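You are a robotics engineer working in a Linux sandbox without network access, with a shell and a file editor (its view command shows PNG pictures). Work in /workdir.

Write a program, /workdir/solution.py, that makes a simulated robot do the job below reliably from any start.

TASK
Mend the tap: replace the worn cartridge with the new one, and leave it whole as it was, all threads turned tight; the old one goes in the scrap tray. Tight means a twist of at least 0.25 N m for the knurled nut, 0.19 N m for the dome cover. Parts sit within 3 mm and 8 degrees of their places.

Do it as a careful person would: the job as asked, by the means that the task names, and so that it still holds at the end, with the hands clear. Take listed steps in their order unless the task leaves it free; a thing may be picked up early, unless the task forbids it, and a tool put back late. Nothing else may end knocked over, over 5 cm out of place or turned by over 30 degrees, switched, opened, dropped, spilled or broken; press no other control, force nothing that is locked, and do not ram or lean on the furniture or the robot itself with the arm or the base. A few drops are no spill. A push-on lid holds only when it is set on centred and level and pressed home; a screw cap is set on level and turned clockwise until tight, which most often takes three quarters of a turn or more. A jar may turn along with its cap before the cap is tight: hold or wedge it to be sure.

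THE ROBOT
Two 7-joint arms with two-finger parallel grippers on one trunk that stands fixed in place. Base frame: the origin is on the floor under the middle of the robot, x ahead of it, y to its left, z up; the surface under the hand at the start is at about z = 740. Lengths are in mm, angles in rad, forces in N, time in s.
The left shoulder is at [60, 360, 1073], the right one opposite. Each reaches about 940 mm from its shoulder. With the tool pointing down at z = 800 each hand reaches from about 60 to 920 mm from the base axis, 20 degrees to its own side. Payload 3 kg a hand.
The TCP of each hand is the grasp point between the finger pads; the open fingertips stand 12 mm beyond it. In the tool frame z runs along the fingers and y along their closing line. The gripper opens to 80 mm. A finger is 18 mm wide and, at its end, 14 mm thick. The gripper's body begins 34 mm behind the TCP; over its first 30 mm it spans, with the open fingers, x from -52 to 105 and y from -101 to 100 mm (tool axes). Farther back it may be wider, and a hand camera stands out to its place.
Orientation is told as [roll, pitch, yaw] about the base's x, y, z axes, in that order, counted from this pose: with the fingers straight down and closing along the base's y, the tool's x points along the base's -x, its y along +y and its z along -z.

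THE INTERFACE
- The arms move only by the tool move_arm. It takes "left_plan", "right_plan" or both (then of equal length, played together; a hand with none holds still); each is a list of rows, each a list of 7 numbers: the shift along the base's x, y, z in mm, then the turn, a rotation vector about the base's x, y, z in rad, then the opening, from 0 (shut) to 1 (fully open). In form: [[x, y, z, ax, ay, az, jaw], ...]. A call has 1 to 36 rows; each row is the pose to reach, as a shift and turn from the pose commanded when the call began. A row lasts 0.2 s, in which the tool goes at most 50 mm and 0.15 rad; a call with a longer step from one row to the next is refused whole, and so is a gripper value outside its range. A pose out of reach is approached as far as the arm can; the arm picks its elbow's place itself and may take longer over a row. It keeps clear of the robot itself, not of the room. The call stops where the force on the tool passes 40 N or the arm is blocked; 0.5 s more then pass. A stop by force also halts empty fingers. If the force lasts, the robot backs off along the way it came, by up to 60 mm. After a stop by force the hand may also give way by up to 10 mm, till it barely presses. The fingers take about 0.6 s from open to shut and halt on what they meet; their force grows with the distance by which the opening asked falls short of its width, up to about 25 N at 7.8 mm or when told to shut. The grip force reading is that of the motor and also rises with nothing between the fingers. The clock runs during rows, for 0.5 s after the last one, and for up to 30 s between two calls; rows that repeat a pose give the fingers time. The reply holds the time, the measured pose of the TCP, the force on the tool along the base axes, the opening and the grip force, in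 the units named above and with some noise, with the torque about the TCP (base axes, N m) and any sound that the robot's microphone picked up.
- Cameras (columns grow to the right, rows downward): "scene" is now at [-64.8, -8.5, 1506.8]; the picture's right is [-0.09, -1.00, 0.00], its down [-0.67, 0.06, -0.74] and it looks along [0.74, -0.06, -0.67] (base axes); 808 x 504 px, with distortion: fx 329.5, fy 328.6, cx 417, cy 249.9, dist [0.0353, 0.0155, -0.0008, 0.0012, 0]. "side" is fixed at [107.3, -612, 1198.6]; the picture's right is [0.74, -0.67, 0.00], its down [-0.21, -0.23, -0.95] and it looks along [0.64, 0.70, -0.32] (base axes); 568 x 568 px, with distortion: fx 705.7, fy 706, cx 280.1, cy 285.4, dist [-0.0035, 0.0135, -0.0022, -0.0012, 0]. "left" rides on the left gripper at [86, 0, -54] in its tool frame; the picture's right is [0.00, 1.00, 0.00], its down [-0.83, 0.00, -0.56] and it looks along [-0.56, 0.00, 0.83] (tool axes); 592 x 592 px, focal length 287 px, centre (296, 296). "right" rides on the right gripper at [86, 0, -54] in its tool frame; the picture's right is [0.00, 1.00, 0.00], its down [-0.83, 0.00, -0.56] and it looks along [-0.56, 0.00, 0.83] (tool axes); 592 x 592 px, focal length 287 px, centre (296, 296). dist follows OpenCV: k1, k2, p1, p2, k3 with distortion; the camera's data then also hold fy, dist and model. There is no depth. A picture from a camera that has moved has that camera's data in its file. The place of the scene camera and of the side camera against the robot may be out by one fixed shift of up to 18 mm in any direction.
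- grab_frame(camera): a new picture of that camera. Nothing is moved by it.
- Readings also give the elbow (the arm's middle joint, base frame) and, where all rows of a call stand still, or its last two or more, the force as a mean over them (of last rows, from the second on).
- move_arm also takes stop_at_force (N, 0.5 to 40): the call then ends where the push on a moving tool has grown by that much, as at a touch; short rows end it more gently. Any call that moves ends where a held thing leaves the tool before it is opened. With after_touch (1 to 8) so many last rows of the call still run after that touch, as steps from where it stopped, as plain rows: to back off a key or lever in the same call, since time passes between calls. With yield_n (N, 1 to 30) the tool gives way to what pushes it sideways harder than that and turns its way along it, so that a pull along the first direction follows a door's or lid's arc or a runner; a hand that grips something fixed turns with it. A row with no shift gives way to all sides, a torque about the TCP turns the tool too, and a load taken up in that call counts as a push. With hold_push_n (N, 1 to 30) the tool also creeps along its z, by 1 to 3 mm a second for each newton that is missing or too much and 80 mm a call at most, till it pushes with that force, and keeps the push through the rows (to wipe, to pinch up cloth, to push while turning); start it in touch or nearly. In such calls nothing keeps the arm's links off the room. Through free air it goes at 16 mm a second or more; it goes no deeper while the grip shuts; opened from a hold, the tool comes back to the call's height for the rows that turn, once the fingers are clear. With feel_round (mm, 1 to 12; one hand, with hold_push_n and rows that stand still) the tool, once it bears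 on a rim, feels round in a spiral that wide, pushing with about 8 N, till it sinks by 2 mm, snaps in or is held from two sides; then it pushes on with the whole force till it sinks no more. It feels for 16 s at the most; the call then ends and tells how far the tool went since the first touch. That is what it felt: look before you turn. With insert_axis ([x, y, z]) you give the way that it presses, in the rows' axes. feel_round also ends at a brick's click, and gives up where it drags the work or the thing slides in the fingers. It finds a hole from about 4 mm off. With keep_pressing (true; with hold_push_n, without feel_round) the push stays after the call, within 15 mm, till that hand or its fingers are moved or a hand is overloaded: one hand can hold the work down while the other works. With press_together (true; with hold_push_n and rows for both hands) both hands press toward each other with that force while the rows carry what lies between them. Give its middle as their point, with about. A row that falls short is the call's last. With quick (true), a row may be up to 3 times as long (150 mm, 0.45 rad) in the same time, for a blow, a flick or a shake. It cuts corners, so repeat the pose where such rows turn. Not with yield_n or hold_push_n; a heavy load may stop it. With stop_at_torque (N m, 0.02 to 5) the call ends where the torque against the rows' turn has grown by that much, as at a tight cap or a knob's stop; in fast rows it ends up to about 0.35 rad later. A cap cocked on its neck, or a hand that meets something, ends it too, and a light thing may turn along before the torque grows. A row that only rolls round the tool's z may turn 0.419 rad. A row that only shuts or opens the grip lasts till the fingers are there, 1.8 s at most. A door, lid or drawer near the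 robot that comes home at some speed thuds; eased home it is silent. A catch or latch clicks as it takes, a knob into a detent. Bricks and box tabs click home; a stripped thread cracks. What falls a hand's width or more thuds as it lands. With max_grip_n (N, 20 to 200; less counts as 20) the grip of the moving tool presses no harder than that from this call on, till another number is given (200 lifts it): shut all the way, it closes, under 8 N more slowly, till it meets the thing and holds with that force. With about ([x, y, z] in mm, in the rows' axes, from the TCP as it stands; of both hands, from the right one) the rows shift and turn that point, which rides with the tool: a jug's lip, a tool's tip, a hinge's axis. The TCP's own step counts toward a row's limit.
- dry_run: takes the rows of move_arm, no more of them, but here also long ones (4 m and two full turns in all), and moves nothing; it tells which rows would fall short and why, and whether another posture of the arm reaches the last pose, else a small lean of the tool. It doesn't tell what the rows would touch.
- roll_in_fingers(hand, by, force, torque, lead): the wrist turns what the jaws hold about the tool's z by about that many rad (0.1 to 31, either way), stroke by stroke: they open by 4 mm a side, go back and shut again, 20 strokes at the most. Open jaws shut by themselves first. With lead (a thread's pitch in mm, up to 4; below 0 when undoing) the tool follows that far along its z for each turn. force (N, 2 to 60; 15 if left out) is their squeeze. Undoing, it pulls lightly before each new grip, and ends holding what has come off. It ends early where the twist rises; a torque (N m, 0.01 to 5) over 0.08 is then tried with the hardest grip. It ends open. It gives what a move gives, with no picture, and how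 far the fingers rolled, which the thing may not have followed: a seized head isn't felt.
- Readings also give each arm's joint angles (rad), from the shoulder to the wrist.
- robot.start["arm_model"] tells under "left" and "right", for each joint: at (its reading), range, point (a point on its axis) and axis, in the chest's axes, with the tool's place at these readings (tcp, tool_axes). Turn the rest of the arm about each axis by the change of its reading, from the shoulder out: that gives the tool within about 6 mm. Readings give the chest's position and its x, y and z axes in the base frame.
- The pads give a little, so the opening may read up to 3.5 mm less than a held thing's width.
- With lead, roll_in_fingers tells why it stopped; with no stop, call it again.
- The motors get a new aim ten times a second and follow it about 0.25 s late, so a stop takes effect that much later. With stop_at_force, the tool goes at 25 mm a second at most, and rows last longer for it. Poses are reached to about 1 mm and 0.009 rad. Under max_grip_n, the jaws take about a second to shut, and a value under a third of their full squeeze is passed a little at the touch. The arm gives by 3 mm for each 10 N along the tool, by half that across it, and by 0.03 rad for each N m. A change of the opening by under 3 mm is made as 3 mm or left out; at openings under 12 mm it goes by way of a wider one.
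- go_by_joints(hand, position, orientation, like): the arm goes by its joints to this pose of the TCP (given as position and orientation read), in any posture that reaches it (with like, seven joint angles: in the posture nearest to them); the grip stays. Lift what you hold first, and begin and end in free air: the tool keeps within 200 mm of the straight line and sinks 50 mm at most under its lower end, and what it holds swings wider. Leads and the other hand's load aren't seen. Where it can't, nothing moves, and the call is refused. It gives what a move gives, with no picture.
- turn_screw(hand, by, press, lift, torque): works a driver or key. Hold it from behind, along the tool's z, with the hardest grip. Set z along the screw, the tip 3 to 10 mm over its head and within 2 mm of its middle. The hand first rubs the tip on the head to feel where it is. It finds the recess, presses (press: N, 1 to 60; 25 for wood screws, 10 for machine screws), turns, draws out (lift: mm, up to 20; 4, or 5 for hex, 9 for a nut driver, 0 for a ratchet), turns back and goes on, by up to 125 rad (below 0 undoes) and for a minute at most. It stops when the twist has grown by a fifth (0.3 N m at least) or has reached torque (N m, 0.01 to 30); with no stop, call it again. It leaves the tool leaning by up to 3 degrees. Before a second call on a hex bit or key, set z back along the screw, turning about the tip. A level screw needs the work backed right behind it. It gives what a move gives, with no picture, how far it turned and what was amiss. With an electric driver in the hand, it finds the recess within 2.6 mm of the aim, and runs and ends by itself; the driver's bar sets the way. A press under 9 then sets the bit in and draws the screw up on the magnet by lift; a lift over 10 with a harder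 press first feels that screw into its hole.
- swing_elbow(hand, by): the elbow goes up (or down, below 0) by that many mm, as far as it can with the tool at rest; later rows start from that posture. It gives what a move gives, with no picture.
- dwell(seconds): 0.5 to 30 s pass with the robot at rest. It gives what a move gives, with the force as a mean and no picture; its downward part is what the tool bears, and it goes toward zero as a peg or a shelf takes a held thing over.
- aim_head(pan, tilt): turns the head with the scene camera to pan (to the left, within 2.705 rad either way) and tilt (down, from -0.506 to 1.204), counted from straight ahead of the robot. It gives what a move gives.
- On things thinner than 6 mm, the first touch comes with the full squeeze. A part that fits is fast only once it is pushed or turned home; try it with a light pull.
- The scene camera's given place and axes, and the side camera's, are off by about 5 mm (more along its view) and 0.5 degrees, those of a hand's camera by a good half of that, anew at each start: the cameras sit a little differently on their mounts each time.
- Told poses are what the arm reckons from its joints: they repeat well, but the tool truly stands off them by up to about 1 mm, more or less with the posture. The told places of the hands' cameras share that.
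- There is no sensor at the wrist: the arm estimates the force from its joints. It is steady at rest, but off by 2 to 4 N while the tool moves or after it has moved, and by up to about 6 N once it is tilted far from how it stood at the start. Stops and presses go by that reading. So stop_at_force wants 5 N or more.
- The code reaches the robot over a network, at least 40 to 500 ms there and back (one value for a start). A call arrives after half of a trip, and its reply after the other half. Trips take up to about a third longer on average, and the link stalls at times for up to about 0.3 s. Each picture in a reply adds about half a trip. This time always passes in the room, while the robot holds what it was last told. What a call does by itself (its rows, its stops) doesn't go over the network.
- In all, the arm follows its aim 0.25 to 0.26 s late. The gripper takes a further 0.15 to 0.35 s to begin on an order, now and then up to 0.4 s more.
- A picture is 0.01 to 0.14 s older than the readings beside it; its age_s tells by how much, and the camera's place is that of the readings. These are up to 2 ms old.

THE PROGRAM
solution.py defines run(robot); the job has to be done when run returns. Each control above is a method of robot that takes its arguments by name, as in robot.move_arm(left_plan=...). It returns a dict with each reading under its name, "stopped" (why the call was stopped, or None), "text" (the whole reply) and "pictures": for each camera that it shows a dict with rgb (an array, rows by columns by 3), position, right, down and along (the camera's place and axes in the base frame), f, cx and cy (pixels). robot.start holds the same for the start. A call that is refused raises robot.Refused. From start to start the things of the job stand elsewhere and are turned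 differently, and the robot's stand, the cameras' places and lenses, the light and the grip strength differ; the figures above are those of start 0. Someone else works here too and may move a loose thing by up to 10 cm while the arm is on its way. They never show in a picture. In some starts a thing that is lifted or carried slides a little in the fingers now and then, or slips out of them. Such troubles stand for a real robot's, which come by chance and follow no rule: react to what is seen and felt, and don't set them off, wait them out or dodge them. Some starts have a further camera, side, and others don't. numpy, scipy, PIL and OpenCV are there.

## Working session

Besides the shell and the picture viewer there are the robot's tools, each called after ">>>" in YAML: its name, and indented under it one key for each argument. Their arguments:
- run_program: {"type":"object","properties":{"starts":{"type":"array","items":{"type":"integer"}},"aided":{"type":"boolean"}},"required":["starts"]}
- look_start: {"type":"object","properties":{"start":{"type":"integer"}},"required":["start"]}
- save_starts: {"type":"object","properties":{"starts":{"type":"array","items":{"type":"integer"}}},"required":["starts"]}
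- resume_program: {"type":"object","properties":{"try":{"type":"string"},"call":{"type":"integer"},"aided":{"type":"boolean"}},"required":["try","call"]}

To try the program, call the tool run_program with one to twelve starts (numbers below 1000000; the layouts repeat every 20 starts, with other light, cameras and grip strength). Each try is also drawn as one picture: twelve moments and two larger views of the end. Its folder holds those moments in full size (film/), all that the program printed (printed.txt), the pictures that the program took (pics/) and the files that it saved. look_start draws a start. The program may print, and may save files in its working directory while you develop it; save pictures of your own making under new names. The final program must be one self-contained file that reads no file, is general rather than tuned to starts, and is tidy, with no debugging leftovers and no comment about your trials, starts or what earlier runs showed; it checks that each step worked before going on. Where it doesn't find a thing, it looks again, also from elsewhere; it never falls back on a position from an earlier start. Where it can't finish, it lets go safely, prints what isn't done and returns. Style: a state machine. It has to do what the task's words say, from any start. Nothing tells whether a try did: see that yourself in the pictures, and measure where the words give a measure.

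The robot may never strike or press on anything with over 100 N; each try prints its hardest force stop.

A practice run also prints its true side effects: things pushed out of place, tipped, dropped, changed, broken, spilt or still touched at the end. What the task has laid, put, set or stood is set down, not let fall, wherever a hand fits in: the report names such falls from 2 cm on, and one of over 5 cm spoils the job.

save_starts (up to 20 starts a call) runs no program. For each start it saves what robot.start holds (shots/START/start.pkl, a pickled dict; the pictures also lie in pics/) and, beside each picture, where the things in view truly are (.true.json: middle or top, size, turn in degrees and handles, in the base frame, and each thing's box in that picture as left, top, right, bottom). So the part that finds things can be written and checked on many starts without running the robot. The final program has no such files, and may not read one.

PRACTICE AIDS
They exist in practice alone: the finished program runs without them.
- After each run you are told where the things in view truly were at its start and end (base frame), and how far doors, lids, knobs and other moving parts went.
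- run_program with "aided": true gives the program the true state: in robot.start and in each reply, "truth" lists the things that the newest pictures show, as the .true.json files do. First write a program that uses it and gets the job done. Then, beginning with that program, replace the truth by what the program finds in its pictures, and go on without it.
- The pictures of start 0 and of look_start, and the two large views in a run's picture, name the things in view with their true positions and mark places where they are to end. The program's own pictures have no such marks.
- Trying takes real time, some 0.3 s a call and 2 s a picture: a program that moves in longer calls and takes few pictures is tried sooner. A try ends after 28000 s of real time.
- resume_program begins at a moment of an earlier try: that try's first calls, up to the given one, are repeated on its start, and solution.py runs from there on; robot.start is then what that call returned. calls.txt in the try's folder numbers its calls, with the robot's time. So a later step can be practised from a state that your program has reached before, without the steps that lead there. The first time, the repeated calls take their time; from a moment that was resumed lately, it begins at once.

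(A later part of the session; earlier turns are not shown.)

```bash
cd /workdir; cat src/p2_sight.py
```

```text
# --------------------------------------------------------------------- sight

# Materials by their tint, which is (log R/G, log G/B) less that of the board, and by how spotty they are.
MATERIALS = {
    'beige': lambda u, v, spots: (abs(u - 0.04) < 0.2) & (abs(v - 0.04) < 0.2),
    'rusty': lambda u, v, spots: (abs(u - 0.09) < 0.23) & (abs(v - 0.2) < 0.33) & (spots > 2.5),
    'oak': lambda u, v, spots: (u > 0.02) & (u < 0.35) & (v > 0.07) & (v < 0.35),
    'blue': lambda u, v, spots: (u < -0.25) & (v < -0.42),
    'red': lambda u, v, spots: (u > 0.25) & (v < 0.08),
}
HAND_COVERS_FROM_ROW = 530


def grain_of(image, blur):
    """Each pixel's edge direction as a complex number of twice its angle; small where no edge is."""
    red, green, blue = cv2.split(cv2.GaussianBlur(image, (0, 0), blur))
    doubled, power = 0, (0.02 / (0.5 + blur)) ** 2
    for channel in ((red + green + blue) / 3, red - green, green - blue):
        gx, gy = (cv2.Sobel(channel, cv2.CV_32F, *order) / 8 for order in ((1, 0), (0, 1)))
        doubled, power = doubled + (gy - 1j * gx) ** 2, power + gx * gx + gy * gy
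    return doubled / power


def spots_of(image):
    """How much a picture varies round each pixel in its calmest direction, as against its usual pixel."""
    light = cv2.GaussianBlur(image[..., 1:].mean(2), (0, 0), 1.0)
    gx, gy = (cv2.Sobel(light, cv2.CV_32F, *order) for order in ((1, 0), (0, 1)))
    xx, yy, xy = (cv2.GaussianBlur(product, (0, 0), 3.0) for product in (gx * gx, gy * gy, gx * gy))
    spots = np.sqrt(np.maximum((xx + yy) / 2 - np.hypot((xx - yy) / 2, xy), 0))
    return spots / np.clip(np.median(spots), 0.04, 0.07)


class View:
    """A picture with its camera.  `mount` corrects the camera's told place and axes."""

    def __init__(self, picture, on_hand, mount=np.zeros(6), board_tint=np.zeros(2)):
        self.told = Pose(np.array(picture['position'], float),
                         Rotation.from_matrix(np.c_[picture['right'], picture['down'],
                                                    picture['along']]).as_matrix())
        self.focal = np.array([picture['f'], picture.get('fy', picture['f'])], np.float32)
        self.centre = np.array([picture['cx'], picture['cy']], np.float32)
        self.rgb = np.ascontiguousarray(picture['rgb'][:HAND_COVERS_FROM_ROW if on_hand else None])
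        if picture.get('dist') is not None:
            lens = np.r_[np.c_[np.diag(self.focal), self.centre], [UP]]
            self.rgb = cv2.undistort(self.rgb, lens, np.array(picture['dist'], float))
        self.size = np.array(self.rgb.shape[1::-1])
        smooth = cv2.GaussianBlur(self.rgb.astype(np.float32), (0, 0), 0.7)
        self.lab = cv2.cvtColor(smooth / 255, cv2.COLOR_RGB2Lab)
        self.log = np.log(smooth + 8)
        self.tint = cv2.GaussianBlur(-np.diff(self.log, axis=2), (0, 0), 0.8) - board_tint
        self.spots = spots_of(self.log)
        self.grains, self.unexplained = {}, np.ones(self.rgb.shape[:2], np.uint8)
        self.remount(mount)

    def remount(self, mount):
        self.camera = self.told.times(Pose(mount[:3], Rotation.from_rotvec(mount[3:]).as_matrix()))

    def project(self, points):
        local = self.camera.inward(points)
        return local[..., :2] / np.maximum(local[..., 2:], 1.0) * self.focal + self.centre

    def shows(self, pixels, margin=0):
        return ((pixels >= margin) & (pixels <= self.size - 1 - margin)).all(-1)

    def sample(self, image, pixels):
        index = np.rint(np.clip(pixels, 0, self.size - 1)).astype(int)
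        return image[index[..., 1], index[..., 0]]

    def made_of(self, material, points):
        pixels = self.project(points)
        tint = self.sample(self.tint, pixels)
        return MATERIALS[material](tint[..., 0], tint[..., 1], self.sample(self.spots, pixels)) & self.shows(pixels)

    def usual_tint(self, points):
        """The tint of the brighter half of these points."""
        pixels = self.project(points)
        pixels = pixels[self.shows(pixels)]
        if len(pixels) < 20:
            return np.zeros(2)
        light = self.sample(self.log, pixels).sum(1)
        return np.median(self.sample(self.tint, pixels)[light >= np.median(light)], axis=0)

    def grain(self, blur):
        blur = round(max(blur, 0.5) * 2) / 2
        if blur not in self.grains:
            grain = grain_of(self.log, blur) * self.unexplained
            self.grains[blur] = np.dstack([grain.real, grain.imag]).astype(np.float32)
        return self.grains[blur]

    def pass_over(self, points):
        """Blot out a thing that is known to be there, so that nothing else is matched to it."""
        pixels = self.project(points)
        if self.shows(pixels, -100).all():
            cv2.fillConvexPoly(self.unexplained, cv2.convexHull(np.int32(np.rint(pixels))), 0)
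            self.grains.clear()

    def nearest_edges(self, points, tangents, reach):
        """Where the picture has an edge across each model point: place, normal, weight."""
        pixels = self.project(points)
        along = self.project(points + 0.1 * tangents) - pixels
        along /= np.linalg.norm(along, axis=1, keepdims=True) + 1e-9
        normals = along[:, ::-1] * [1, -1]
        steps = span(reach + 1, 0.5)
        profile = 0
        for side in (-1.5, 0.0, 1.5):
            probes = (pixels + side * along)[:, None] + steps[:, None] * normals[:, None]
            probes = np.clip(probes, -10, 2000).astype(np.float32)
            profile = profile + cv2.remap(self.lab, probes[..., 0], probes[..., 1], cv2.INTER_LINEAR) / 3
        slope = np.linalg.norm((profile[:, 2:] - profile[:, :-2]) * [1, 1.5, 1.5], axis=2)
        before, here, after, steps = slope[:, :-2], slope[:, 1:-1], slope[:, 2:], steps[2:-2]
        merit = ((here >= before) & (here > after)) * np.minimum(here, 12) * np.exp(-(steps / reach) ** 2)
        best = merit.argmax(1)
        a, b, c = (values[np.arange(len(best)), best] for values in (before, here, after))
        offset = steps[best] + np.clip(0.25 * (a - c) / np.minimum(a - 2 * b + c, -1e-6), -0.5, 0.5)
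        found = (merit.max(1) > 0) & (b > 1.0) & self.shows(pixels, reach + 2)
        return pixels + offset[:, None] * normals, normals, found * np.minimum(b / 6, 1)


def skin_match(view, shape, positions, axes):
    """The share of a shape's coloured points that look right, for each position."""
    shares = [view.made_of(material, positions[:, None] + points[:, :3] @ axes.T).mean(1)
              for material, points in shape.skins]
    return np.mean(shares, axis=0) if shares else np.ones(len(positions))


def edge_match(view, shape, positions, axes, blur):
    """How well the picture's edges run along the shape's, up to 1, for each position."""
    if not len(shape.edges):
        return np.zeros(len(positions))
    turn = axes.T @ view.camera.axes
    origins, offsets, tangents = (np.float32(vectors.T) for vectors in (
        view.camera.inward(positions), shape.edges[:, :3] @ turn, shape.edges[:, 3:] @ turn))
    points = origins[:, :, None] + offsets[:, None]
    x, y = points[:2] / np.maximum(points[2], 1)
    dx, dy = tangents[0] - x * tangents[2], tangents[1] - y * tangents[2]
    grain = cv2.remap(view.grain(blur), x * view.focal[0] + view.centre[0], y * view.focal[1] + view.centre[1],
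                      cv2.INTER_NEAREST)
    square = dx * dx + dy * dy + 1e-9
    cosine, sine = (dx * dx - dy * dy) / square, 2 * dx * dy / square
    if not shape.outlined:
        return (grain[..., 0] * cosine + grain[..., 1] * sine).mean(1)
    # Seen from its side a tube is mostly parallel lines, which must not be enough for a match.
    weight = np.sqrt(square)
    weight /= weight.sum(1, keepdims=True)
    cosine, sine = (part - (weight * part).sum(1, keepdims=True) for part in (cosine, sine))
    return ((weight * (grain[..., 0] * cosine + grain[..., 1] * sine)).sum(1)
            / np.maximum((weight * (cosine * cosine + sine * sine)).sum(1), 0.5))


def match(view, shape, pose):
    """Edge and colour match of a shape at one pose."""
    shape, place = shape.seen_from(pose.inward(view.camera.position)), pose.position[None]
    return (float(edge_match(view, shape, place, pose.axes, 0.5)[0]),
            float(skin_match(view, shape, place, pose.axes)[0]))


def likeness(matches):
    """Edge and colour match in one number."""
    edges, colour = matches
    return edges + 0.4 * colour


def looks_like(views, part, shape, pose):
    return np.mean([likeness(match(view, shape, pose)) for view in views]) > part.likeness


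def support(views, shape, pose):
    """How much of the pictures a shape at this pose explains: the more edges that match, the better."""
    return sum((match(view, shape, pose)[0] - 0.3)
               * len(shape.seen_from(pose.inward(view.camera.position)).edges) for view in views)


def sweep(views, shape, positions, rotations, step, count=1):
    """The best few of all these poses of a shape; the positions lie `step` apart."""
    middle, scored = positions.mean(0), []
    for axes in rotations:
        likely, score = positions, np.zeros(len(positions))
        for view in views:
            seen = shape.seen_from(Pose(middle, axes).inward(view.camera.position))
            blur = 0.4 * step * view.focal[0] / np.linalg.norm(middle - view.camera.position)
            skin = skin_match(view, seen, likely, axes)
            keep = skin >= 0.6 * skin.max()
            likely = likely[keep]
            score = score[keep] + edge_match(view, seen, likely, axes, blur) + 0.4 * skin[keep]
        scored += [(score[i], likely[i], axes) for i in np.argsort(-score)[:20 * count]]
    best = []
    for _, position, axes in sorted(scored, key=lambda entry: -entry[0]):
        if all(np.linalg.norm(position - pose.position) > 4 * step for pose in best):
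            best.append(Pose(position, axes))
            if len(best) == count:
                break
    return best


def adjust(layout, spread, reaches=(5, 4, 3, 2, 2)):
    """Robust least squares on edges.

    layout(change) yields (view, edges, pose) for a change of the unknowns, and
    `spread` tells how far each unknown may be off.  Returns the best change.
    """
    spread = np.asarray(spread, float)
    free = np.eye(len(spread))[spread > 0] * spread
    state = np.zeros(len(free))
    for reach in reaches:
        targets = [view.nearest_edges(pose.outward(edges[:, :3]), edges[:, 3:] @ pose.axes.T, reach)
                   for view, edges, pose in layout(state @ free)]

        def misses(values):
            return np.concatenate([((view.project(pose.outward(edges[:, :3])) - places) * normals).sum(1)
                                   for (view, edges, pose), (places, normals, _)
                                   in zip(layout(values @ free), targets)])

        miss = misses(state)
        slopes = np.stack([(misses(state + nudge) - miss) * 1e3 for nudge in 1e-3 * np.eye(len(free))], 1)
        trust = np.concatenate([target[2] for target in targets])
        step = np.zeros(len(free))
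        for _ in range(6):
            weight = trust * np.clip(1 - ((miss + slopes @ step) / max(0.8 * reach, 1.5)) ** 2, 0, 1) ** 2
            step = -np.linalg.solve(slopes.T @ (slopes * weight[:, None]) + np.eye(len(free)),
                                    slopes.T @ (weight * miss) + state)
        state = state + step
    return state @ free


def refine(views, shape, pose, spread):
    """The pose near this one at which the shape fits the pictures best."""
    seen = [(view, shape.seen_from(pose.inward(view.camera.position)).edges) for view in views]
    return pose.nudged(adjust(lambda change: [(*pair, pose.nudged(change)) for pair in seen], spread))


def calibrate(views, shape, pose, height_spread):
    """From several views of one thing: the camera's mount and the thing's pose."""
    edges = [shape.seen_from(pose.inward(view.camera.position)).edges for view in views]

    def layout(change):
        for view, seen in zip(views, edges):
            view.remount(change[6:])
            yield view, seen, pose.nudged(change)

    def agreement(change):
        return sum(match(view, shape, moved)[0] for view, _, moved in layout(change))

    spread = [5, 5, height_spread, 0, 0, 0.05] + [3] * 3 + [0.005] * 3
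    reaches = (28, 24, 20, 16, 12, 10, 8, 6, 4, 3, 2, 2)
    change = max((adjust(layout, spread, reaches[first:]) for first in (0, 2, 4)), key=agreement)
    for view in views:
        view.remount(change[6:])
    return change[6:], pose.nudged(change)


def all_yaws(step, within=np.pi, about=0.0):
    return [turned(about + yaw) for yaw in span(within, step)]


def find_flat(view, shape, centre, half, step, rotations, height_spread=0.3, count=3):
    """The best (match, pose) of a shape that stands at the centre's height, or None."""
    positions = centre + lattice(span(half, step), span(half, step))
    positions = positions[view.shows(view.project(positions + shape.edges[:, 2].mean() * UP))]
    if not len(positions):
        return None
    spread = [step + 2, step + 2, height_spread, 0, 0, 0.1 * (len(rotations) > 1)]
    found = []
    for pose in sweep([view], shape, positions, rotations, step, count):
        pose = refine([view], shape, pose, spread)
        found.append((match(view, shape, pose), pose))
    return best_of(found)


def find_rectangles(view, material, length, width, centre, half, count):
    """Poses of the level rectangles of this size and material that stand out best round a point."""
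    cell = 3.0
    steps, reach = span(half, cell), span(np.hypot(length, width) / 2 + 2 * cell, cell)
    points = centre + lattice(steps, steps)
    pixels = view.project(points).reshape(len(steps), -1, 2)
    plan = cv2.remap(view.log, np.clip(pixels, -10, 2000).astype(np.float32), None, cv2.INTER_LINEAR)
    grain = grain_of(plan, 1.0) * view.shows(pixels, 3)
    colour = view.made_of(material, points).reshape(grain.shape).astype(np.float32)
    best, yaws = np.zeros(grain.shape), np.zeros(grain.shape)
    for yaw in np.arange(0, np.pi, 0.05):
        local = abs(lattice(reach, reach) @ turned(yaw)).reshape(len(reach), -1, 3)
        past_end, past_side = local[..., 0] - length / 2, local[..., 1] - width / 2
        sides, ends = (abs(past_side) < cell) & (past_end < 0), (abs(past_end) < cell) & (past_side < 0)
        inside = (past_end < 0) & (past_side < 0)
        along = (grain * np.exp(-2j * yaw)).real.astype(np.float32)
        score = (cv2.filter2D(along, -1, (sides / sides.sum() - ends / ends.sum()) / 2)
                 + 0.3 * cv2.filter2D(colour, -1, inside / inside.sum()))
        yaws[score > best] = yaw
        best = np.maximum(best, score)
    best, found = best.ravel(), []
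    while len(found) < count and best.max() > 0.35:
        top = best.argmax()
        found.append(Pose(points[top], turned(yaws.ravel()[top])))
        best[np.linalg.norm(points - points[top], axis=1) < 30] = 0
    return found


def best_of(found):
    return max(filter(None, found), key=lambda entry: likeness(entry[0]), default=None)


def find_tap(view, stack, centre, half):
    """The best (match, pose) of the tap within `half` of this point on the board, or None."""
    shape, found = tap_shape(stack), []
    for block in find_rectangles(view, 'oak', 140, 200, centre + BLOCK_HEIGHT * UP, half + 130, 3):
        for yaw in (block.yaw, block.yaw + np.pi):
            axis = at_height(block.position - 15 * heading(yaw), centre[2])
            found.append(find_flat(view, shape, axis, 21, 3.0, all_yaws(0.04, 0.08, yaw), 4, 2))
    return best_of(found)


def track_tap(view, stack, last):
    """The tap's pose if it is about where it was, else None."""
    found = find_flat(view, tap_shape(stack), last.position, 6, 1.0, all_yaws(0.02, 0.08, last.yaw), count=1)
    if found and found[0][0] > 0.4 and match(view, BLOCK, found[1])[0] > 0.2:
        return found[1]
    return None


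def find_tray(view, centre, half):
    """The tray's pose within `half` of this point on the board, or None."""
    found = best_of(
        find_flat(view, TRAY, at_height(rim.position, centre[2]), 9, 3.0, all_yaws(0.05, 0.1, rim.yaw), count=1)
        for rim in find_rectangles(view, 'red', 128, 108, centre + TRAY_HEIGHT * UP, half + 90, 3))
    return found[1] if found and min(found[0]) > 0.35 else None


def find_standing(view, part, centre, half):
    """The pose of a part that stands upright within `half` of this point, or None."""
    found = find_flat(view, part.shape, centre, half, 2.0, [np.eye(3)])
    if not found or found[0][0] < (0.4 if part.shape.skins else 0.55) or found[0][1] < 0.4:
        return None
    if not part.key:
        return found[1]
    return refine([view], part.whole, keyed([view], part, found[1]), [1, 1, 0.3, 0, 0, 0.05])


def keyed(views, part, pose):
    """A part's pose, turned about its own axis to where its handle or lug is seen."""
    return sweep(views, part.key, pose.position[None], [pose.axes @ turn for turn in all_yaws(0.035)], 0.7)[0]


def attitudes(part, step):
    """Tilt by tilt, the rotations that a fallen part may have."""
    for tilt in np.linspace(0, part.most_tilt, 1 + round(part.most_tilt / step)):
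        count = 1 + int(2 * np.pi * np.sin(tilt) / step)
        yield [turned(yaw) @ pitched(tilt) for yaw in np.linspace(0, 2 * np.pi, count, endpoint=False)]


def find_resting(view, part, ground):
    """Where a part seems to rest on these points, in any attitude: pairs of support and middle."""
    shape, found = part.all_round.raised(-part.middle), []
    ground = ground[view.shows(view.project(ground), 10)]
    _, tiles = np.unique((ground[:, :2] - ground[:1, :2]) // 128, axis=0, return_inverse=True)
    for rotations in attitudes(part, np.pi / 10):
        lift = -(shape.cloud @ rotations[0].T)[:, 2].min()
        for tile in set(tiles):
            for pose in sweep([view], shape, ground[tiles == tile] + lift * UP, rotations, 4.0, 2):
                pose = refine([view], shape, pose, [4, 4, 4, 0.2, 0.2, 0.2])
                edges, colour = match(view, shape, pose)
                if edges > 0.33 and colour > 0.3:
                    found.append((support([view], shape, pose), pose.position))
    leads = []
    for lead in sorted(found, key=lambda lead: -lead[0]):
        if all(apart(lead[1], middle) > 25 for _, middle in leads):
            leads.append(lead)
    return leads


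def best_lead(leads, tried):
    """The untried one of these middles that has the most support from all views, or None."""
    fresh = [middle for _, middle in leads if all(apart(middle, other) > 15 for other in tried)]
    return max(fresh, default=None,
               key=lambda middle: sum(weight for weight, other in leads if apart(middle, other) < 15))


def find_seated(views, part, stack, tap):
    """The pose of a part if the tap looks more as if it sat squarely on top than not; else None."""
    tap = refine(views, tap_shape([]), tap, [1, 1, 0, 0, 0, 0.01])
    best, proud = max((support(views, tap_shape(stack + [part], proud), tap), proud) for proud in range(12))
    return tap.along(part.seat + proud) if best > support(views, tap_shape(stack), tap) + 30 else None


def stem_turn(view, seat):
    """By how much a seated cartridge is turned against this pose: the mean of a fit to its stem and to all of it."""
    near = seat.position + lattice(span(1.5, 0.5), span(1.5, 0.5))
    stem, = sweep([view], STEM, near, all_yaws(0.02, 0.12, seat.yaw), 0.5)
    stem = refine([view], STEM, stem, [1, 1, 0.5, 0, 0, 0.1])
    whole = refine([view], NEW.whole, stem, [1, 1, 3, 0, 0, 0.1])
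    return np.mean([wrapped(pose.yaw - seat.yaw) for pose in (stem, whole)])


def find_on_stem(views, tap):
    """The lever's pose if it rests on the stem, with its handle level or drooping; else None."""
    shape = LEVER.all_round + LEVER.key
    positions = tap.outward(lattice(span(3, 3), span(3, 3), LEVER.seat + np.arange(0, 22, 3)))
    rotations = [turn @ pitched(droop) for turn in all_yaws(0.06) for droop in (0.0, 0.1, 0.2)]
    pose = refine(views, shape, sweep(views, shape, positions, rotations, 3.0)[0], [2, 2, 2, 0.1, 0.1, 0.1])
    return pose if looks_like(views, LEVER, shape, pose) else None


def find_askew(views, part, middle, height_play):
    """The pose of a part in any attitude with its middle near this point, or None."""
    shape, found = part.all_round.raised(-part.middle), []
    middles = middle + lattice(span(15, 3), span(15, 3), span(height_play, 3))
    tilts = list(attitudes(part, 0.19))
    for first in range(0, len(tilts), 3):
        for pose in sweep(views, shape, middles, sum(tilts[first:first + 3], []), 3.0, 2):
            found.append(refine(views, shape, pose, [3, 3, 3, 0.1, 0.1, 0.1]).along(-part.middle))
    shape = part.all_round
    if part.key:
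        shape = shape + part.key
        found = [refine(views, shape, keyed(views, part, pose), [1, 1, 1, 0.1, 0.1, 0.1]) for pose in found]
    pose = max(found, key=lambda pose: support(views, shape, pose))
    return pose if looks_like(views, part, shape, pose) else None


def recheck(view, shape, pose):
    """The pose of a thing if it is still within a few millimetres of this one, else None."""
    found = find_flat(view, replace(shape, skins=[]), pose.position, 5, 1.0, [pose.axes], count=1)
    return found[1] if found and found[0][0] > 0.35 else None


def find_held(view, part, hand, expected):
    """A held part's pose in the hand's frame, or None.  It may have slid or tipped."""
    whole = part.shape_at(expected)
    shape = Shape(whole.edges[np.hypot(*whole.edges[:, :2].T) < 40], whole.solids,
                  outlined=whole.outlined).raised(-part.grip)
    pivot, best = hand.times(expected).along(part.grip).position, None
    for aside, down, lean in ((3, 3, 0.0), (12, 12 + part.height - part.grip, 0.42)):
        slides = lattice(span(aside, 1.0), span(1, 1.0), np.arange(-down, aside + 1)) @ hand.axes.T
        rotations = [hand.axes @ pitched(angle) @ expected.axes for angle in span(lean, 0.07)]
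        pose, = sweep([view], shape, pivot + slides, rotations, 1.0)
        pose = refine([view], shape, pose, [2, 2, 2, 0.02, 0.02, 0])
        quality = match(view, shape, pose)[0]
        if best is None or quality > best[0] + 0.08:
            best = quality, pose
        if quality > 0.7:
            break
    return best[1].along(-part.grip).seen_from(hand) if best[0] > 0.3 else None
```

```bash
cd /workdir; cat src/p3_arm.py; sed -n 1,330p src/p4_job.py
```

```text
# ---------------------------------------------------------------------- arms

FULL_OPENING = 80.0
FINGERTIP = 12.0            # beyond the TCP
CAMERA_BEHIND = 86.0        # the hand's x axis points from its camera to its fingers
EASY_REACH = 780.0          # from the shoulder, with the tool pointing down


def hand_axes(yaw, lean=0.0, cant=0.0):
    """The hand's z points to its wrist; a positive lean brings its camera up, cant tips it sideways."""
    return turned(yaw) @ Rotation.from_rotvec([cant, lean, 0.0]).as_matrix()


def hand_angles(axes):
    """Yaw, lean and cant of a hand with these axes."""
    _, _, z, w = Rotation.from_matrix(axes).as_quat()
    yaw = 2 * np.arctan2(z, w)
    cant, lean, _ = Rotation.from_matrix(turned(-yaw) @ axes).as_rotvec()
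    return yaw, lean, cant


def hand_boxes(opening):
    """The left half of a hand as boxes, each by two corners: body, camera, finger and fingertip."""
    inside = opening / 2
    return np.array([[(-60, 0, 34), (52, 101, 260)], [(-100, 0, 46), (-60, 50, 130)],
                     [(-10, inside, 8), (10, inside + 24, 34)],
                     [(-9, inside, -FINGERTIP), (9, inside + 15, 8)]])


def hand_cloud(opening):
    """Points all through the front of a hand."""
    half = np.vstack([lattice(*np.linspace(low, np.minimum(high, [60, 110, 60]), 12).T)
                      for low, high in hand_boxes(opening)])
    return np.vstack([half, half * [1, -1, 1]])


def hand_depth(axes, opening):
    """How far the lowest point of a hand with these axes lies under its TCP."""
    down = -axes[2]
    down[1] = abs(down[1])
    return float((hand_boxes(opening) * down).max(1).sum(1).max())


def clearance(obstacles, hand, opening):
    """The least gap between a hand at this pose and a cloud of points."""
    local = hand.inward(obstacles)
    local[:, 1] = abs(local[:, 1])
    return float(min(np.linalg.norm(local - np.clip(local, low, high), axis=1).min(initial=100)
                     for low, high in hand_boxes(opening)))


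@dataclass(eq=False)
class Stance:
    """A pose of the hand, by its TCP and its angles."""
    point: np.ndarray
    yaw: float
    lean: float = 0.0
    cant: float = 0.0

    @classmethod
    def of(cls, pose):
        return cls(pose.position, *hand_angles(pose.axes))

    @property
    def axes(self):
        return hand_axes(self.yaw, self.lean, self.cant)

    @property
    def way_out(self):
        """The steepest way up along which the fingers slide past what is between them."""
        closing = self.axes[:, 1]
        return unit(UP - closing[2] * closing)


class Arm:
    """One arm with its camera.  It keeps track of the pose that was last commanded."""

    def __init__(self, robot, side):
        self.robot, self.side, self.reply = robot, side, robot.start
        self.sounds = ''
        model = robot.start['arm_model'][side]
        self.shoulder = (np.array(robot.start['chest position'])
                         + np.array(model['point'][0]) @ np.array(robot.start['chest axes']))
        low, high = model['range'][-1]
        self.wrist_middle = np.sign(model['axis'][-1][2]) * (low + high) / 2
        self.wrist_play = (high - low) / 2 - 0.25
        self.opening_asked = FULL_OPENING
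        self.lean = self.cant = 0.0
        self.mount, self.board_tint, self.calibrated = np.zeros(6), np.zeros(2), False
        self.outer_side = np.sign(self.shoulder[1])
        self.easy_posture = self.reading('joint angles')
        self.adopt_pose()

    def reading(self, name):
        return np.array(self.reply[f'{self.side}_{name}'], float)

    @property
    def pose(self):
        return Pose(self.reading('position'), Rotation.from_euler('xyz', self.reading('orientation')).as_matrix())

    @property
    def opening(self):
        return float(self.reading('opening'))

    @property
    def push(self):
        """The upward force on the tool."""
        return float(self.reading('force')[2])

    @property
    def twist(self):
        return float(self.reading('moment')[2])

    @property
    def upper_arm_roll(self):
        return abs(self.reading('joint angles')[2])

    def listen(self):
        """Forget the sounds that came so far."""
        self.sounds = ''

    def heard(self, *sounds):
        """Which of these sounds came last, or None."""
        return next(reversed(re.findall('|'.join(sounds), self.sounds)), None)

    def play(self, poses, **options):
        self.reply = self.robot.move_arm(**{f'{self.side}_plan': self.rows(poses)}, **options)
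        self.sounds += ''.join(re.findall('heard:(.*)', self.reply['text']))

    def adopt_pose(self):
        self.aim = self.pose
        self.yaw = self.wrist_yaw(hand_angles(self.aim.axes)[0], self.aim.position)

    def easy_yaw(self, point):
        """The yaw in the middle of what the wrist allows over this point."""
        return np.arctan2(*(point - self.shoulder)[1::-1]) + self.wrist_middle

    def wrist_yaw(self, yaw, point):
        middle = self.easy_yaw(point)
        return middle + wrapped(yaw - middle)

    def stretch(self, point):
        return apart(point, self.shoulder)

    def rows(self, poses):
        rows, last = [], np.zeros(3)
        for pose in poses:
            turn = Rotation.from_matrix(pose.axes @ self.aim.axes.T).as_rotvec()
            if np.linalg.norm(turn - last) > np.pi:     # past a half turn it has to go on the same way round
                turn -= 2 * np.pi * unit(turn)
            rows.append(np.r_[pose.position - self.aim.position, turn, self.opening_asked / FULL_OPENING].tolist())
            last = turn
        return rows

    def way(self, to, angles, step, turn):
        """The poses on the straight way to a point and to these angles of the hand, and each one's turn."""
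        first = np.array([self.yaw, self.lean, self.cant])
        astray = Rotation.from_matrix(hand_axes(*first).T @ self.aim.axes).as_rotvec()
        angle = abs(angles - first).sum() + np.linalg.norm(astray)
        count = int(max(1, np.ceil(np.linalg.norm(to - self.aim.position) / step), np.ceil(angle / turn - 0.05)))
        return [Pose(self.aim.position + share * (to - self.aim.position),
                     hand_axes(*(first + share * (angles - first)))
                     @ Rotation.from_rotvec((1 - share) * astray).as_matrix())
                for share in np.arange(1, count + 1) / count], angle / count

    def can_reach(self, stance, via_height):
        """Whether the hand can come down on a stance from that height."""
        point, yaw = stance.point, stance.yaw
        if abs(yaw - self.easy_yaw(point)) > self.wrist_play or self.stretch(point) > EASY_REACH + 20:
            return False
        poses = self.way(at_height(point, via_height), np.array([yaw, 0.0, 0.0]), 400, 1.0)[0]
        poses += [Pose(poses[-1].position, stance.axes), Pose(point, stance.axes)]
        return 'every row is in reach' in self.robot.dry_run(**{f'{self.side}_plan': self.rows(poses)})['text']

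    def move(self, to=None, yaw=None, lean=None, cant=None, opening=None, step=35.0, turn=0.12, rest=0, **options):
        """Go straight to a pose; what is left out stays.  Returns why the move was stopped, or None."""
        to = self.aim.position if to is None else np.array(to, float)
        angles = np.array([old if new is None else new
                           for old, new in ((self.yaw, yaw), (self.lean, lean), (self.cant, cant))])
        if opening is not None:
            self.opening_asked = float(np.clip(opening, 0, FULL_OPENING))
        poses, turn = self.way(to, angles, step, turn)
        poses += poses[-1:] * rest
        self.yaw, self.lean, self.cant = angles
        per_call = int(min(36, 3.0 / max(turn, 0.01)))
        for first in range(0, len(poses), per_call):
            batch = poses[first:first + per_call]
            self.play(batch, **options)
            self.aim = batch[-1]
            if self.reply['stopped']:
                self.adopt_pose()
                if 'left the tool' in self.reply['stopped']:
                    raise Slip(f'a part has slipped out of the {self.side} hand')
                return self.reply['stopped']
        return None

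    def shift(self, dz, **options):
        return self.move(self.aim.position + dz * UP, **options)

    def go(self, to=None, yaw=None, **options):
        """Move through free air, and check that the hand got there."""
        to = self.aim.position if to is None else to
        yaw = self.yaw if yaw is None else yaw
        for allowed in (1.5, 4.0, 4.0):
            if self.move(to, yaw, **options):
                break
            if np.linalg.norm(self.pose.position - to) < allowed:
                return
            self.adopt_pose()
        raise Trouble(f'the {self.side} hand did not get where it should')

    def set_fingers(self, opening, **options):
        self.move(opening=opening, rest=1, **options)

    def feel_in(self, radius):
        """Feel round under a light push till the held part sinks in."""
        self.play([self.aim] * 4, hold_push_n=8, feel_round=radius)
        self.adopt_pose()

    def untwist(self):
        """Take an easy posture with the hand where it is."""
        with suppress(self.robot.Refused):
            self.reply = self.robot.go_by_joints(
                hand=self.side, position=self.reading('position').tolist(),
                orientation=self.reading('orientation').tolist(), like=self.easy_posture.tolist())
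        self.adopt_pose()

    def look(self):
        picture = self.robot.grab_frame(camera=self.side)['pictures'][self.side]
        return View(picture, True, self.mount, self.board_tint)

# ------------------------------------------------------------------- the job

class State(Enum):
    FIND_TAP = auto()
    MEASURE = auto()
    FIND_KIT = auto()
    CHOOSE = auto()
    TAKE_OFF = auto()
    HAND_OVER = auto()
    PUT_DOWN = auto()
    CHECK_PLACE = auto()
    PICK_UP = auto()
    DRAG = auto()
    SEAT = auto()
    FASTEN = auto()
    RECOVER = auto()
    GIVE_UP = auto()
    WITHDRAW = auto()
    END = auto()


MENDED = [NEW, NUT, DOME, LEVER]
TRAVEL_HEIGHT = 200.0       # of the TCP above the board: the fingers clear the lever
MOST_LEAN = 0.85            # of a hand that works on the board
MEETING_PLACES = lattice((130,), (-120, 120), (235,))       # for two hands, in the tap's frame
TOPPLED = pitched(np.pi / 2)        # the attitude that a fallen part is taken to have till it is seen
DRAG_LENGTH = 36.0
STROKE = 2.4                # one turn of the wrist on a thread
TWIST_MARGIN = 1.4          # a measured twist counts from so many times what is asked for
END_TWIST = 0.6             # is only met at the very end of a thread, N m
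STEM_PLAY = 0.03            # by which the cartridge may stand turned against the tap
FIRM_PRESS = 25.0           # on the lever, even if it snaps sooner
FAILURES_ALLOWED = 5        # of one step with one part
STEPS_ALLOWED = 150


class Job:
    def __init__(self, robot):
        self.robot = robot
        self.arms = [Arm(robot, 'left'), Arm(robot, 'right')]
        self.board = TABLE_HEIGHT + BOARD_THICKNESS
        self.measured = False                       # the board's height has been felt
        self.tap = self.tray = None
        self.stack = [WORN, NUT, DOME, LEVER]       # what is on the tap, from the bottom up
        self.loose = {}                             # where the other parts were last known to be
        self.tight = {NUT, DOME}                    # whose threads are turned tight
        self.fastened = set()                       # put back and seen to be home
        self.scrapped = False
        self.part = None                            # the part being worked on
        self.held = None                            # its pose in the hand, while it is held
        self.spot = None                            # where it is to be put down; None for the tray
        self.astray = False                         # it has not yet been seen in a proper place
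        self.proud = 0.0                            # how high it stands if it fell back on the tap
        self.slipped = False                        # it has just left the fingers
        self.retakes = 0                            # tries left to set it down properly after a fall
        self.stance, self.bad_stances = None, []    # that of this step, and those that led to trouble

    def run(self, state=State.FIND_TAP):
        failures, steps = Counter(), 0
        while state is not State.END:
            steps, self.stance = steps + 1, None
            try:
                state = getattr(self, state.name.lower())()
            except (Trouble, self.robot.Refused, ValueError, cv2.error) as trouble:
                print(f'{state.name}: {trouble}')
                self.slipped |= isinstance(trouble, Slip)
                if self.stance and not self.slipped:
                    self.bad_stances.append(self.stance)
                failures[state, self.part] += 1
                if state in (State.GIVE_UP, State.WITHDRAW):
                    state = State.END
                else:
                    state = State.RECOVER if failures[state, self.part] <= FAILURES_ALLOWED else State.GIVE_UP
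            if state in (State.CHOOSE, State.CHECK_PLACE) and steps > STEPS_ALLOWED:
                state = State.GIVE_UP
        self.report()

    def report(self):
        missing = [f'the {part.name} is not fast in its place' for part in MENDED if part not in self.fastened]
        if not self.scrapped:
            missing.append('the worn cartridge is not in the scrap tray')
        print('Not done: ' + '; '.join(missing) + '.' if missing else 'The tap is mended.')

    # ---- the lie of the land

    def in_tray(self, points):
        return (abs(self.tray.inward(points)[..., :2]) < TRAY.edges[:, :2].max(0)).all(-1)

    def ground(self, points):
        """These points, set on what lies under them: block, tray, board or table."""
        x, y, _ = self.tap.inward(points).T
        height = np.select([(abs(x - 15) < 70) & (abs(y) < 100),
                            self.in_tray(points) if self.tray else False,
                            (abs(x - 70) < 160) & (abs(y) < 440)],
                           [BLOCK_HEIGHT, TRAY_FLOOR, 0.0], -BOARD_THICKNESS)
        return points * [1, 1, 0] + np.multiply.outer(self.board + height, UP)

    def obstacles(self, without=None):
        """Points all over what a hand could run into."""
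        loose = {part: pose.outward(part.whole.cloud) for part, pose in self.loose.items()}
        # A part that has rolled off the board's back shows that the room is free as far as it lies.
        rearmost = min((self.tap.inward(cloud)[:, 0].min() for cloud in loose.values()), default=0.0)
        backdrop = BACKDROP + [np.clip(rearmost + ROOM_BEHIND, -50, 0), 0, 0]
        clouds = [self.tap.outward(np.vstack([tap_shape(self.stack).cloud, TAP_BULK, backdrop]))]
        if self.tray:
            clouds.append(self.tray.outward(TRAY.cloud))
        return np.vstack(clouds + [cloud for part, cloud in loose.items() if part is not without])

    def seat_pose(self, part):
        return self.tap.along(part.seat)

    def stands_on_board(self, pose):
        return pose.tilt < 0.01 and abs(pose.position[2] - self.board) < 2

    # ---- moving about

    @property
    def travel_height(self):
        hanging = -self.held.outward(self.part.whole.cloud)[:, 2].min() if self.held else 0.0
        return self.board + max(TRAVEL_HEIGHT, hanging + 165)

    def rise(self):
        arm = self.arm
        if arm.aim.position[2] < self.travel_height:
            arm.go(at_height(arm.aim.position, self.travel_height), step=25)

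    def travel(self, point, yaw, opening=None):
        """Up, across and down to an upright pose at or above the travel height."""
        self.rise()
        if np.hypot(self.arm.lean, self.arm.cant) > 0.5:
            self.arm.go(lean=0.0, cant=0.0)
        self.arm.go(at_height(point, max(point[2], self.travel_height)), yaw, lean=0.0, cant=0.0, opening=opening)
        if self.held:
            self.check_grip()

    def hover(self, stance, above, opening=None):
        """Bring the hand over a stance, tilted as it will be there."""
        tilt = dict(lean=stance.lean, cant=stance.cant)
        point = stance.point + above * stance.way_out / stance.way_out[2]
        self.travel(point, stance.yaw, opening)
        if np.hypot(stance.lean, stance.cant) > 0.2:
            self.arm.go(**tilt)
        self.arm.go(point, step=25, **tilt)

    def feel_down(self, point, step, force):
        """Lower the TCP toward a point; True if the hand comes to stand on something first."""
        for _ in range(4):
            if not self.arm.move(point, step=step, stop_at_force=force):
                return False
            if self.is_blocked():
                break
        return True

    def is_blocked(self):
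        """After a stop by force: whether the hand really stands on something."""
        arm = self.arm
        height = arm.pose.position[2]
        arm.shift(-2.5, step=1.5)
        blocked = arm.pose.position[2] > height - 1.0
        arm.shift(2.5 if blocked else 0.0)
        return blocked

    def rest_place(self, arm):
        return np.array([400.0, arm.shoulder[1] * 1.35, self.board + 340])

    def park(self):
        """Take the empty hand to its resting place, and the arm to an easy posture."""
        self.travel(self.rest_place(self.arm), 0.0)
        if self.arm.upper_arm_roll > 0.6:
            self.arm.untwist()

    def use(self, arm):
        """Make this the working arm; the other one goes out of its way."""
        for other in self.arms:
            if other is not arm and apart(other.aim.position, self.rest_place(other)) > 10:
                self.arm = other
                self.park()
        self.arm = arm

    def nearest_arm(self, point):
        return min(self.arms, key=lambda arm: arm.stretch(point))

    def best_stance(self, options, opening, floor):
        """Of these pairs of a cost and a stance over a floor, the best that has room and is in reach."""
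        arm, ranked = self.arm, []
        obstacles = self.obstacles(self.part)
        obstacles = obstacles[obstacles[:, 2] > floor + 2]
        for cost, stance in options:
            stance.yaw = arm.wrist_yaw(stance.yaw, stance.point)
            axes, way_out = stance.axes, stance.way_out
            room = min(clearance(obstacles, Pose(stance.point + out * way_out + above * UP, axes), opening)
                       for out, above in ((0, 0), (30, 0), (40, 25), (40, 60), (40, 110)))
            if room > 3:
                cost += 60 * sum(apart(stance.point, other.point) < 30 and abs(stance.yaw - other.yaw) < 0.6
                                 for other in self.bad_stances)
                ranked.append((cost + 4 * abs(stance.yaw - 0.5 * arm.easy_yaw(stance.point)) - min(room, 25),
                               stance))
        ranked.sort(key=lambda entry: entry[0])
        self.stance = next((stance for _, stance in ranked[:80] if arm.can_reach(stance, self.travel_height)), None)
        return self.stance

    # ---- looking

    def look_down(self, point, ahead=CAMERA_BEHIND, higher=0.0, yaw=None):
        """A view of a point from above, with the TCP `ahead` of it (86 puts the camera right over it)."""
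        arm, obstacles = self.arm, self.obstacles()
        height = self.travel_height + higher
        wanted = arm.yaw if yaw is None else yaw
        options = []
        for turn, nearer, _ in lattice(span(np.pi, 0.3), (0, 30, 60)):
            option = arm.wrist_yaw(wanted + turn, point)
            place = at_height(point, height) + ahead * heading(option)
            nearer += max(0.0, arm.stretch(place) - EASY_REACH + 10)
            place = place + nearer * at_height(arm.shoulder - place, 0) / arm.stretch(place)
            if clearance(obstacles, Pose(place, hand_axes(option)), FULL_OPENING) > 8:
                options.append((abs(option - wanted) + nearer / 10, Stance(place, option)))
        for _, stance in sorted(options, key=lambda entry: entry[0]):
            if arm.can_reach(stance, height):
                self.travel(stance.point, stance.yaw)
                return arm.look() if arm.board_tint.any() else self.white_balanced(self.tap.position)
        raise OutOfSight('no place to look from is in reach')

    def white_balanced(self, near):
        """A view in which the board beside this point sets the camera's idea of colours."""
        view = self.arm.look()
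        tint = view.usual_tint(near + lattice(np.arange(-200, 60, 10), span(420, 10)))
        self.arm.board_tint = self.arm.board_tint + tint
        view.tint -= tint
        return view

    def look_at_tap(self, yaw=None):
        """Bring the tap's pose up to date, and return the view."""
        yaw = self.arm.yaw if yaw is None else yaw
        for turn in (0.0, 0.9, -0.9):
            view = self.look_down(self.tap.position, 70, yaw=yaw + turn)
            pose = track_tap(view, self.stack, self.tap)
            if pose:
                self.tap = Pose(at_height(pose.position, self.board), pose.axes)
                return view
            found = find_tap(self.look_down(self.tap.position, 0, 100), self.stack, self.tap.position, 150)
            if found and found[0][0] > 0.4:
                self.tap = Pose(at_height(found[1].position, self.board), found[1].axes)
        raise Trouble('the tap does not look as it should')

    def reach_for(self, point):
        """With an empty hand, get ready to look at this point: with the other arm if it is too far."""
        if self.held:
            return
        if self.arm.stretch(point) > EASY_REACH + 60:
            self.use(self.nearest_arm(point))
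        if not self.arm.calibrated:
            self.fit_camera(*self.views_round_tap(), 0.3)
        if self.arm.upper_arm_roll > 1.25:
            self.park()

    def look_for(self, part, point, ahead, higher=0.0, yaw=None):
        """A view of a point in which the other loose parts are blotted out."""
        view = self.look_down(point, ahead, higher, yaw)
        for other, pose in self.loose.items():
            if other is not part:
                view.pass_over(pose.outward(other.whole.cloud))
        return view

    def search_points(self, last):
        """Where to look for a thing: its last place, then all over the board."""
        points = self.tap.outward(np.vstack([lattice((70,), (-110, 110, -330, 330)),
                                             lattice((-20, 190), (-150, 150))]))
        if last is None:
            return list(points)
        return [last.position] + sorted(points, key=lambda point: apart(point, last.position))

    def behind_tap(self, view, points):
        """Whether the camera's lines of sight to these points pass through the tap."""
        shares = np.linspace(0, 1, 40)[:, None, None]
        probes = self.tap.inward(points + shares * (view.camera.position - points))
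        return ((np.hypot(probes[..., 0], probes[..., 1]) < 28) & (probes[..., 2] < 150)).any(0)

    def locate(self, part):
        """Find a loose part, and measure its pose."""
        pose = next(filter(None, self.sightings(part, self.loose.get(part))), None)
        if pose is None:
            raise Trouble(f'the {part.name} is not to be found')
        self.loose[part] = pose
        return pose

    def sightings(self, part, last):
        """Tries at finding a loose part, the likeliest first; each gives its pose or None."""
        stood = last is None or last.tilt < 0.3
        if last and apart(last.position, self.tap.position) < 90:
            yield self.measure_on_tap(part)
        if last:
            with suppress(OutOfSight):
                yield self.measure_at(part, last.along(part.middle).position, stood)
        leads, tried = [], []
        for point in self.search_points(last):
            with suppress(OutOfSight):
                self.reach_for(point)
                view = self.look_for(part, point, 0, 40)
                ground = self.ground(point + lattice(span(188, 4), span(188, 4)))
                leads += find_resting(view, part, ground[~self.behind_tap(view, ground)])
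            for _ in range(2):
                middle = best_lead(leads, tried)
                if middle is not None:
                    tried.append(middle)
                    with suppress(OutOfSight):
                        yield self.measure_at(part, middle, stood)

    def measure_at(self, part, middle, stood):
        """The pose of a part with its middle near this point, or None.  `stood` tells that it is likely upright."""
        pose = stood and self.measure_standing(part, middle)
        if pose:
            return pose
        pose = find_askew(self.two_views(part, middle), part, middle, 15)
        if pose and pose.tilt < 0.25:
            return self.measure_standing(part, pose.position) or pose
        return pose

    def measure_standing(self, part, point):
        """The pose of a part that stands upright near this point, measured from straight above; or None."""
        for _ in range(3):
            self.reach_for(point)
            view = self.look_for(part, point, CAMERA_BEHIND)
            pose = find_standing(view, part, self.ground(point), 120)
            if pose is None or self.behind_tap(view, pose.position[None])[0]:
                break
            point = pose.position
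            if apart(point, view.camera.position) < 14 and abs(self.ground(point) - point)[2] < 2:
                return pose
```

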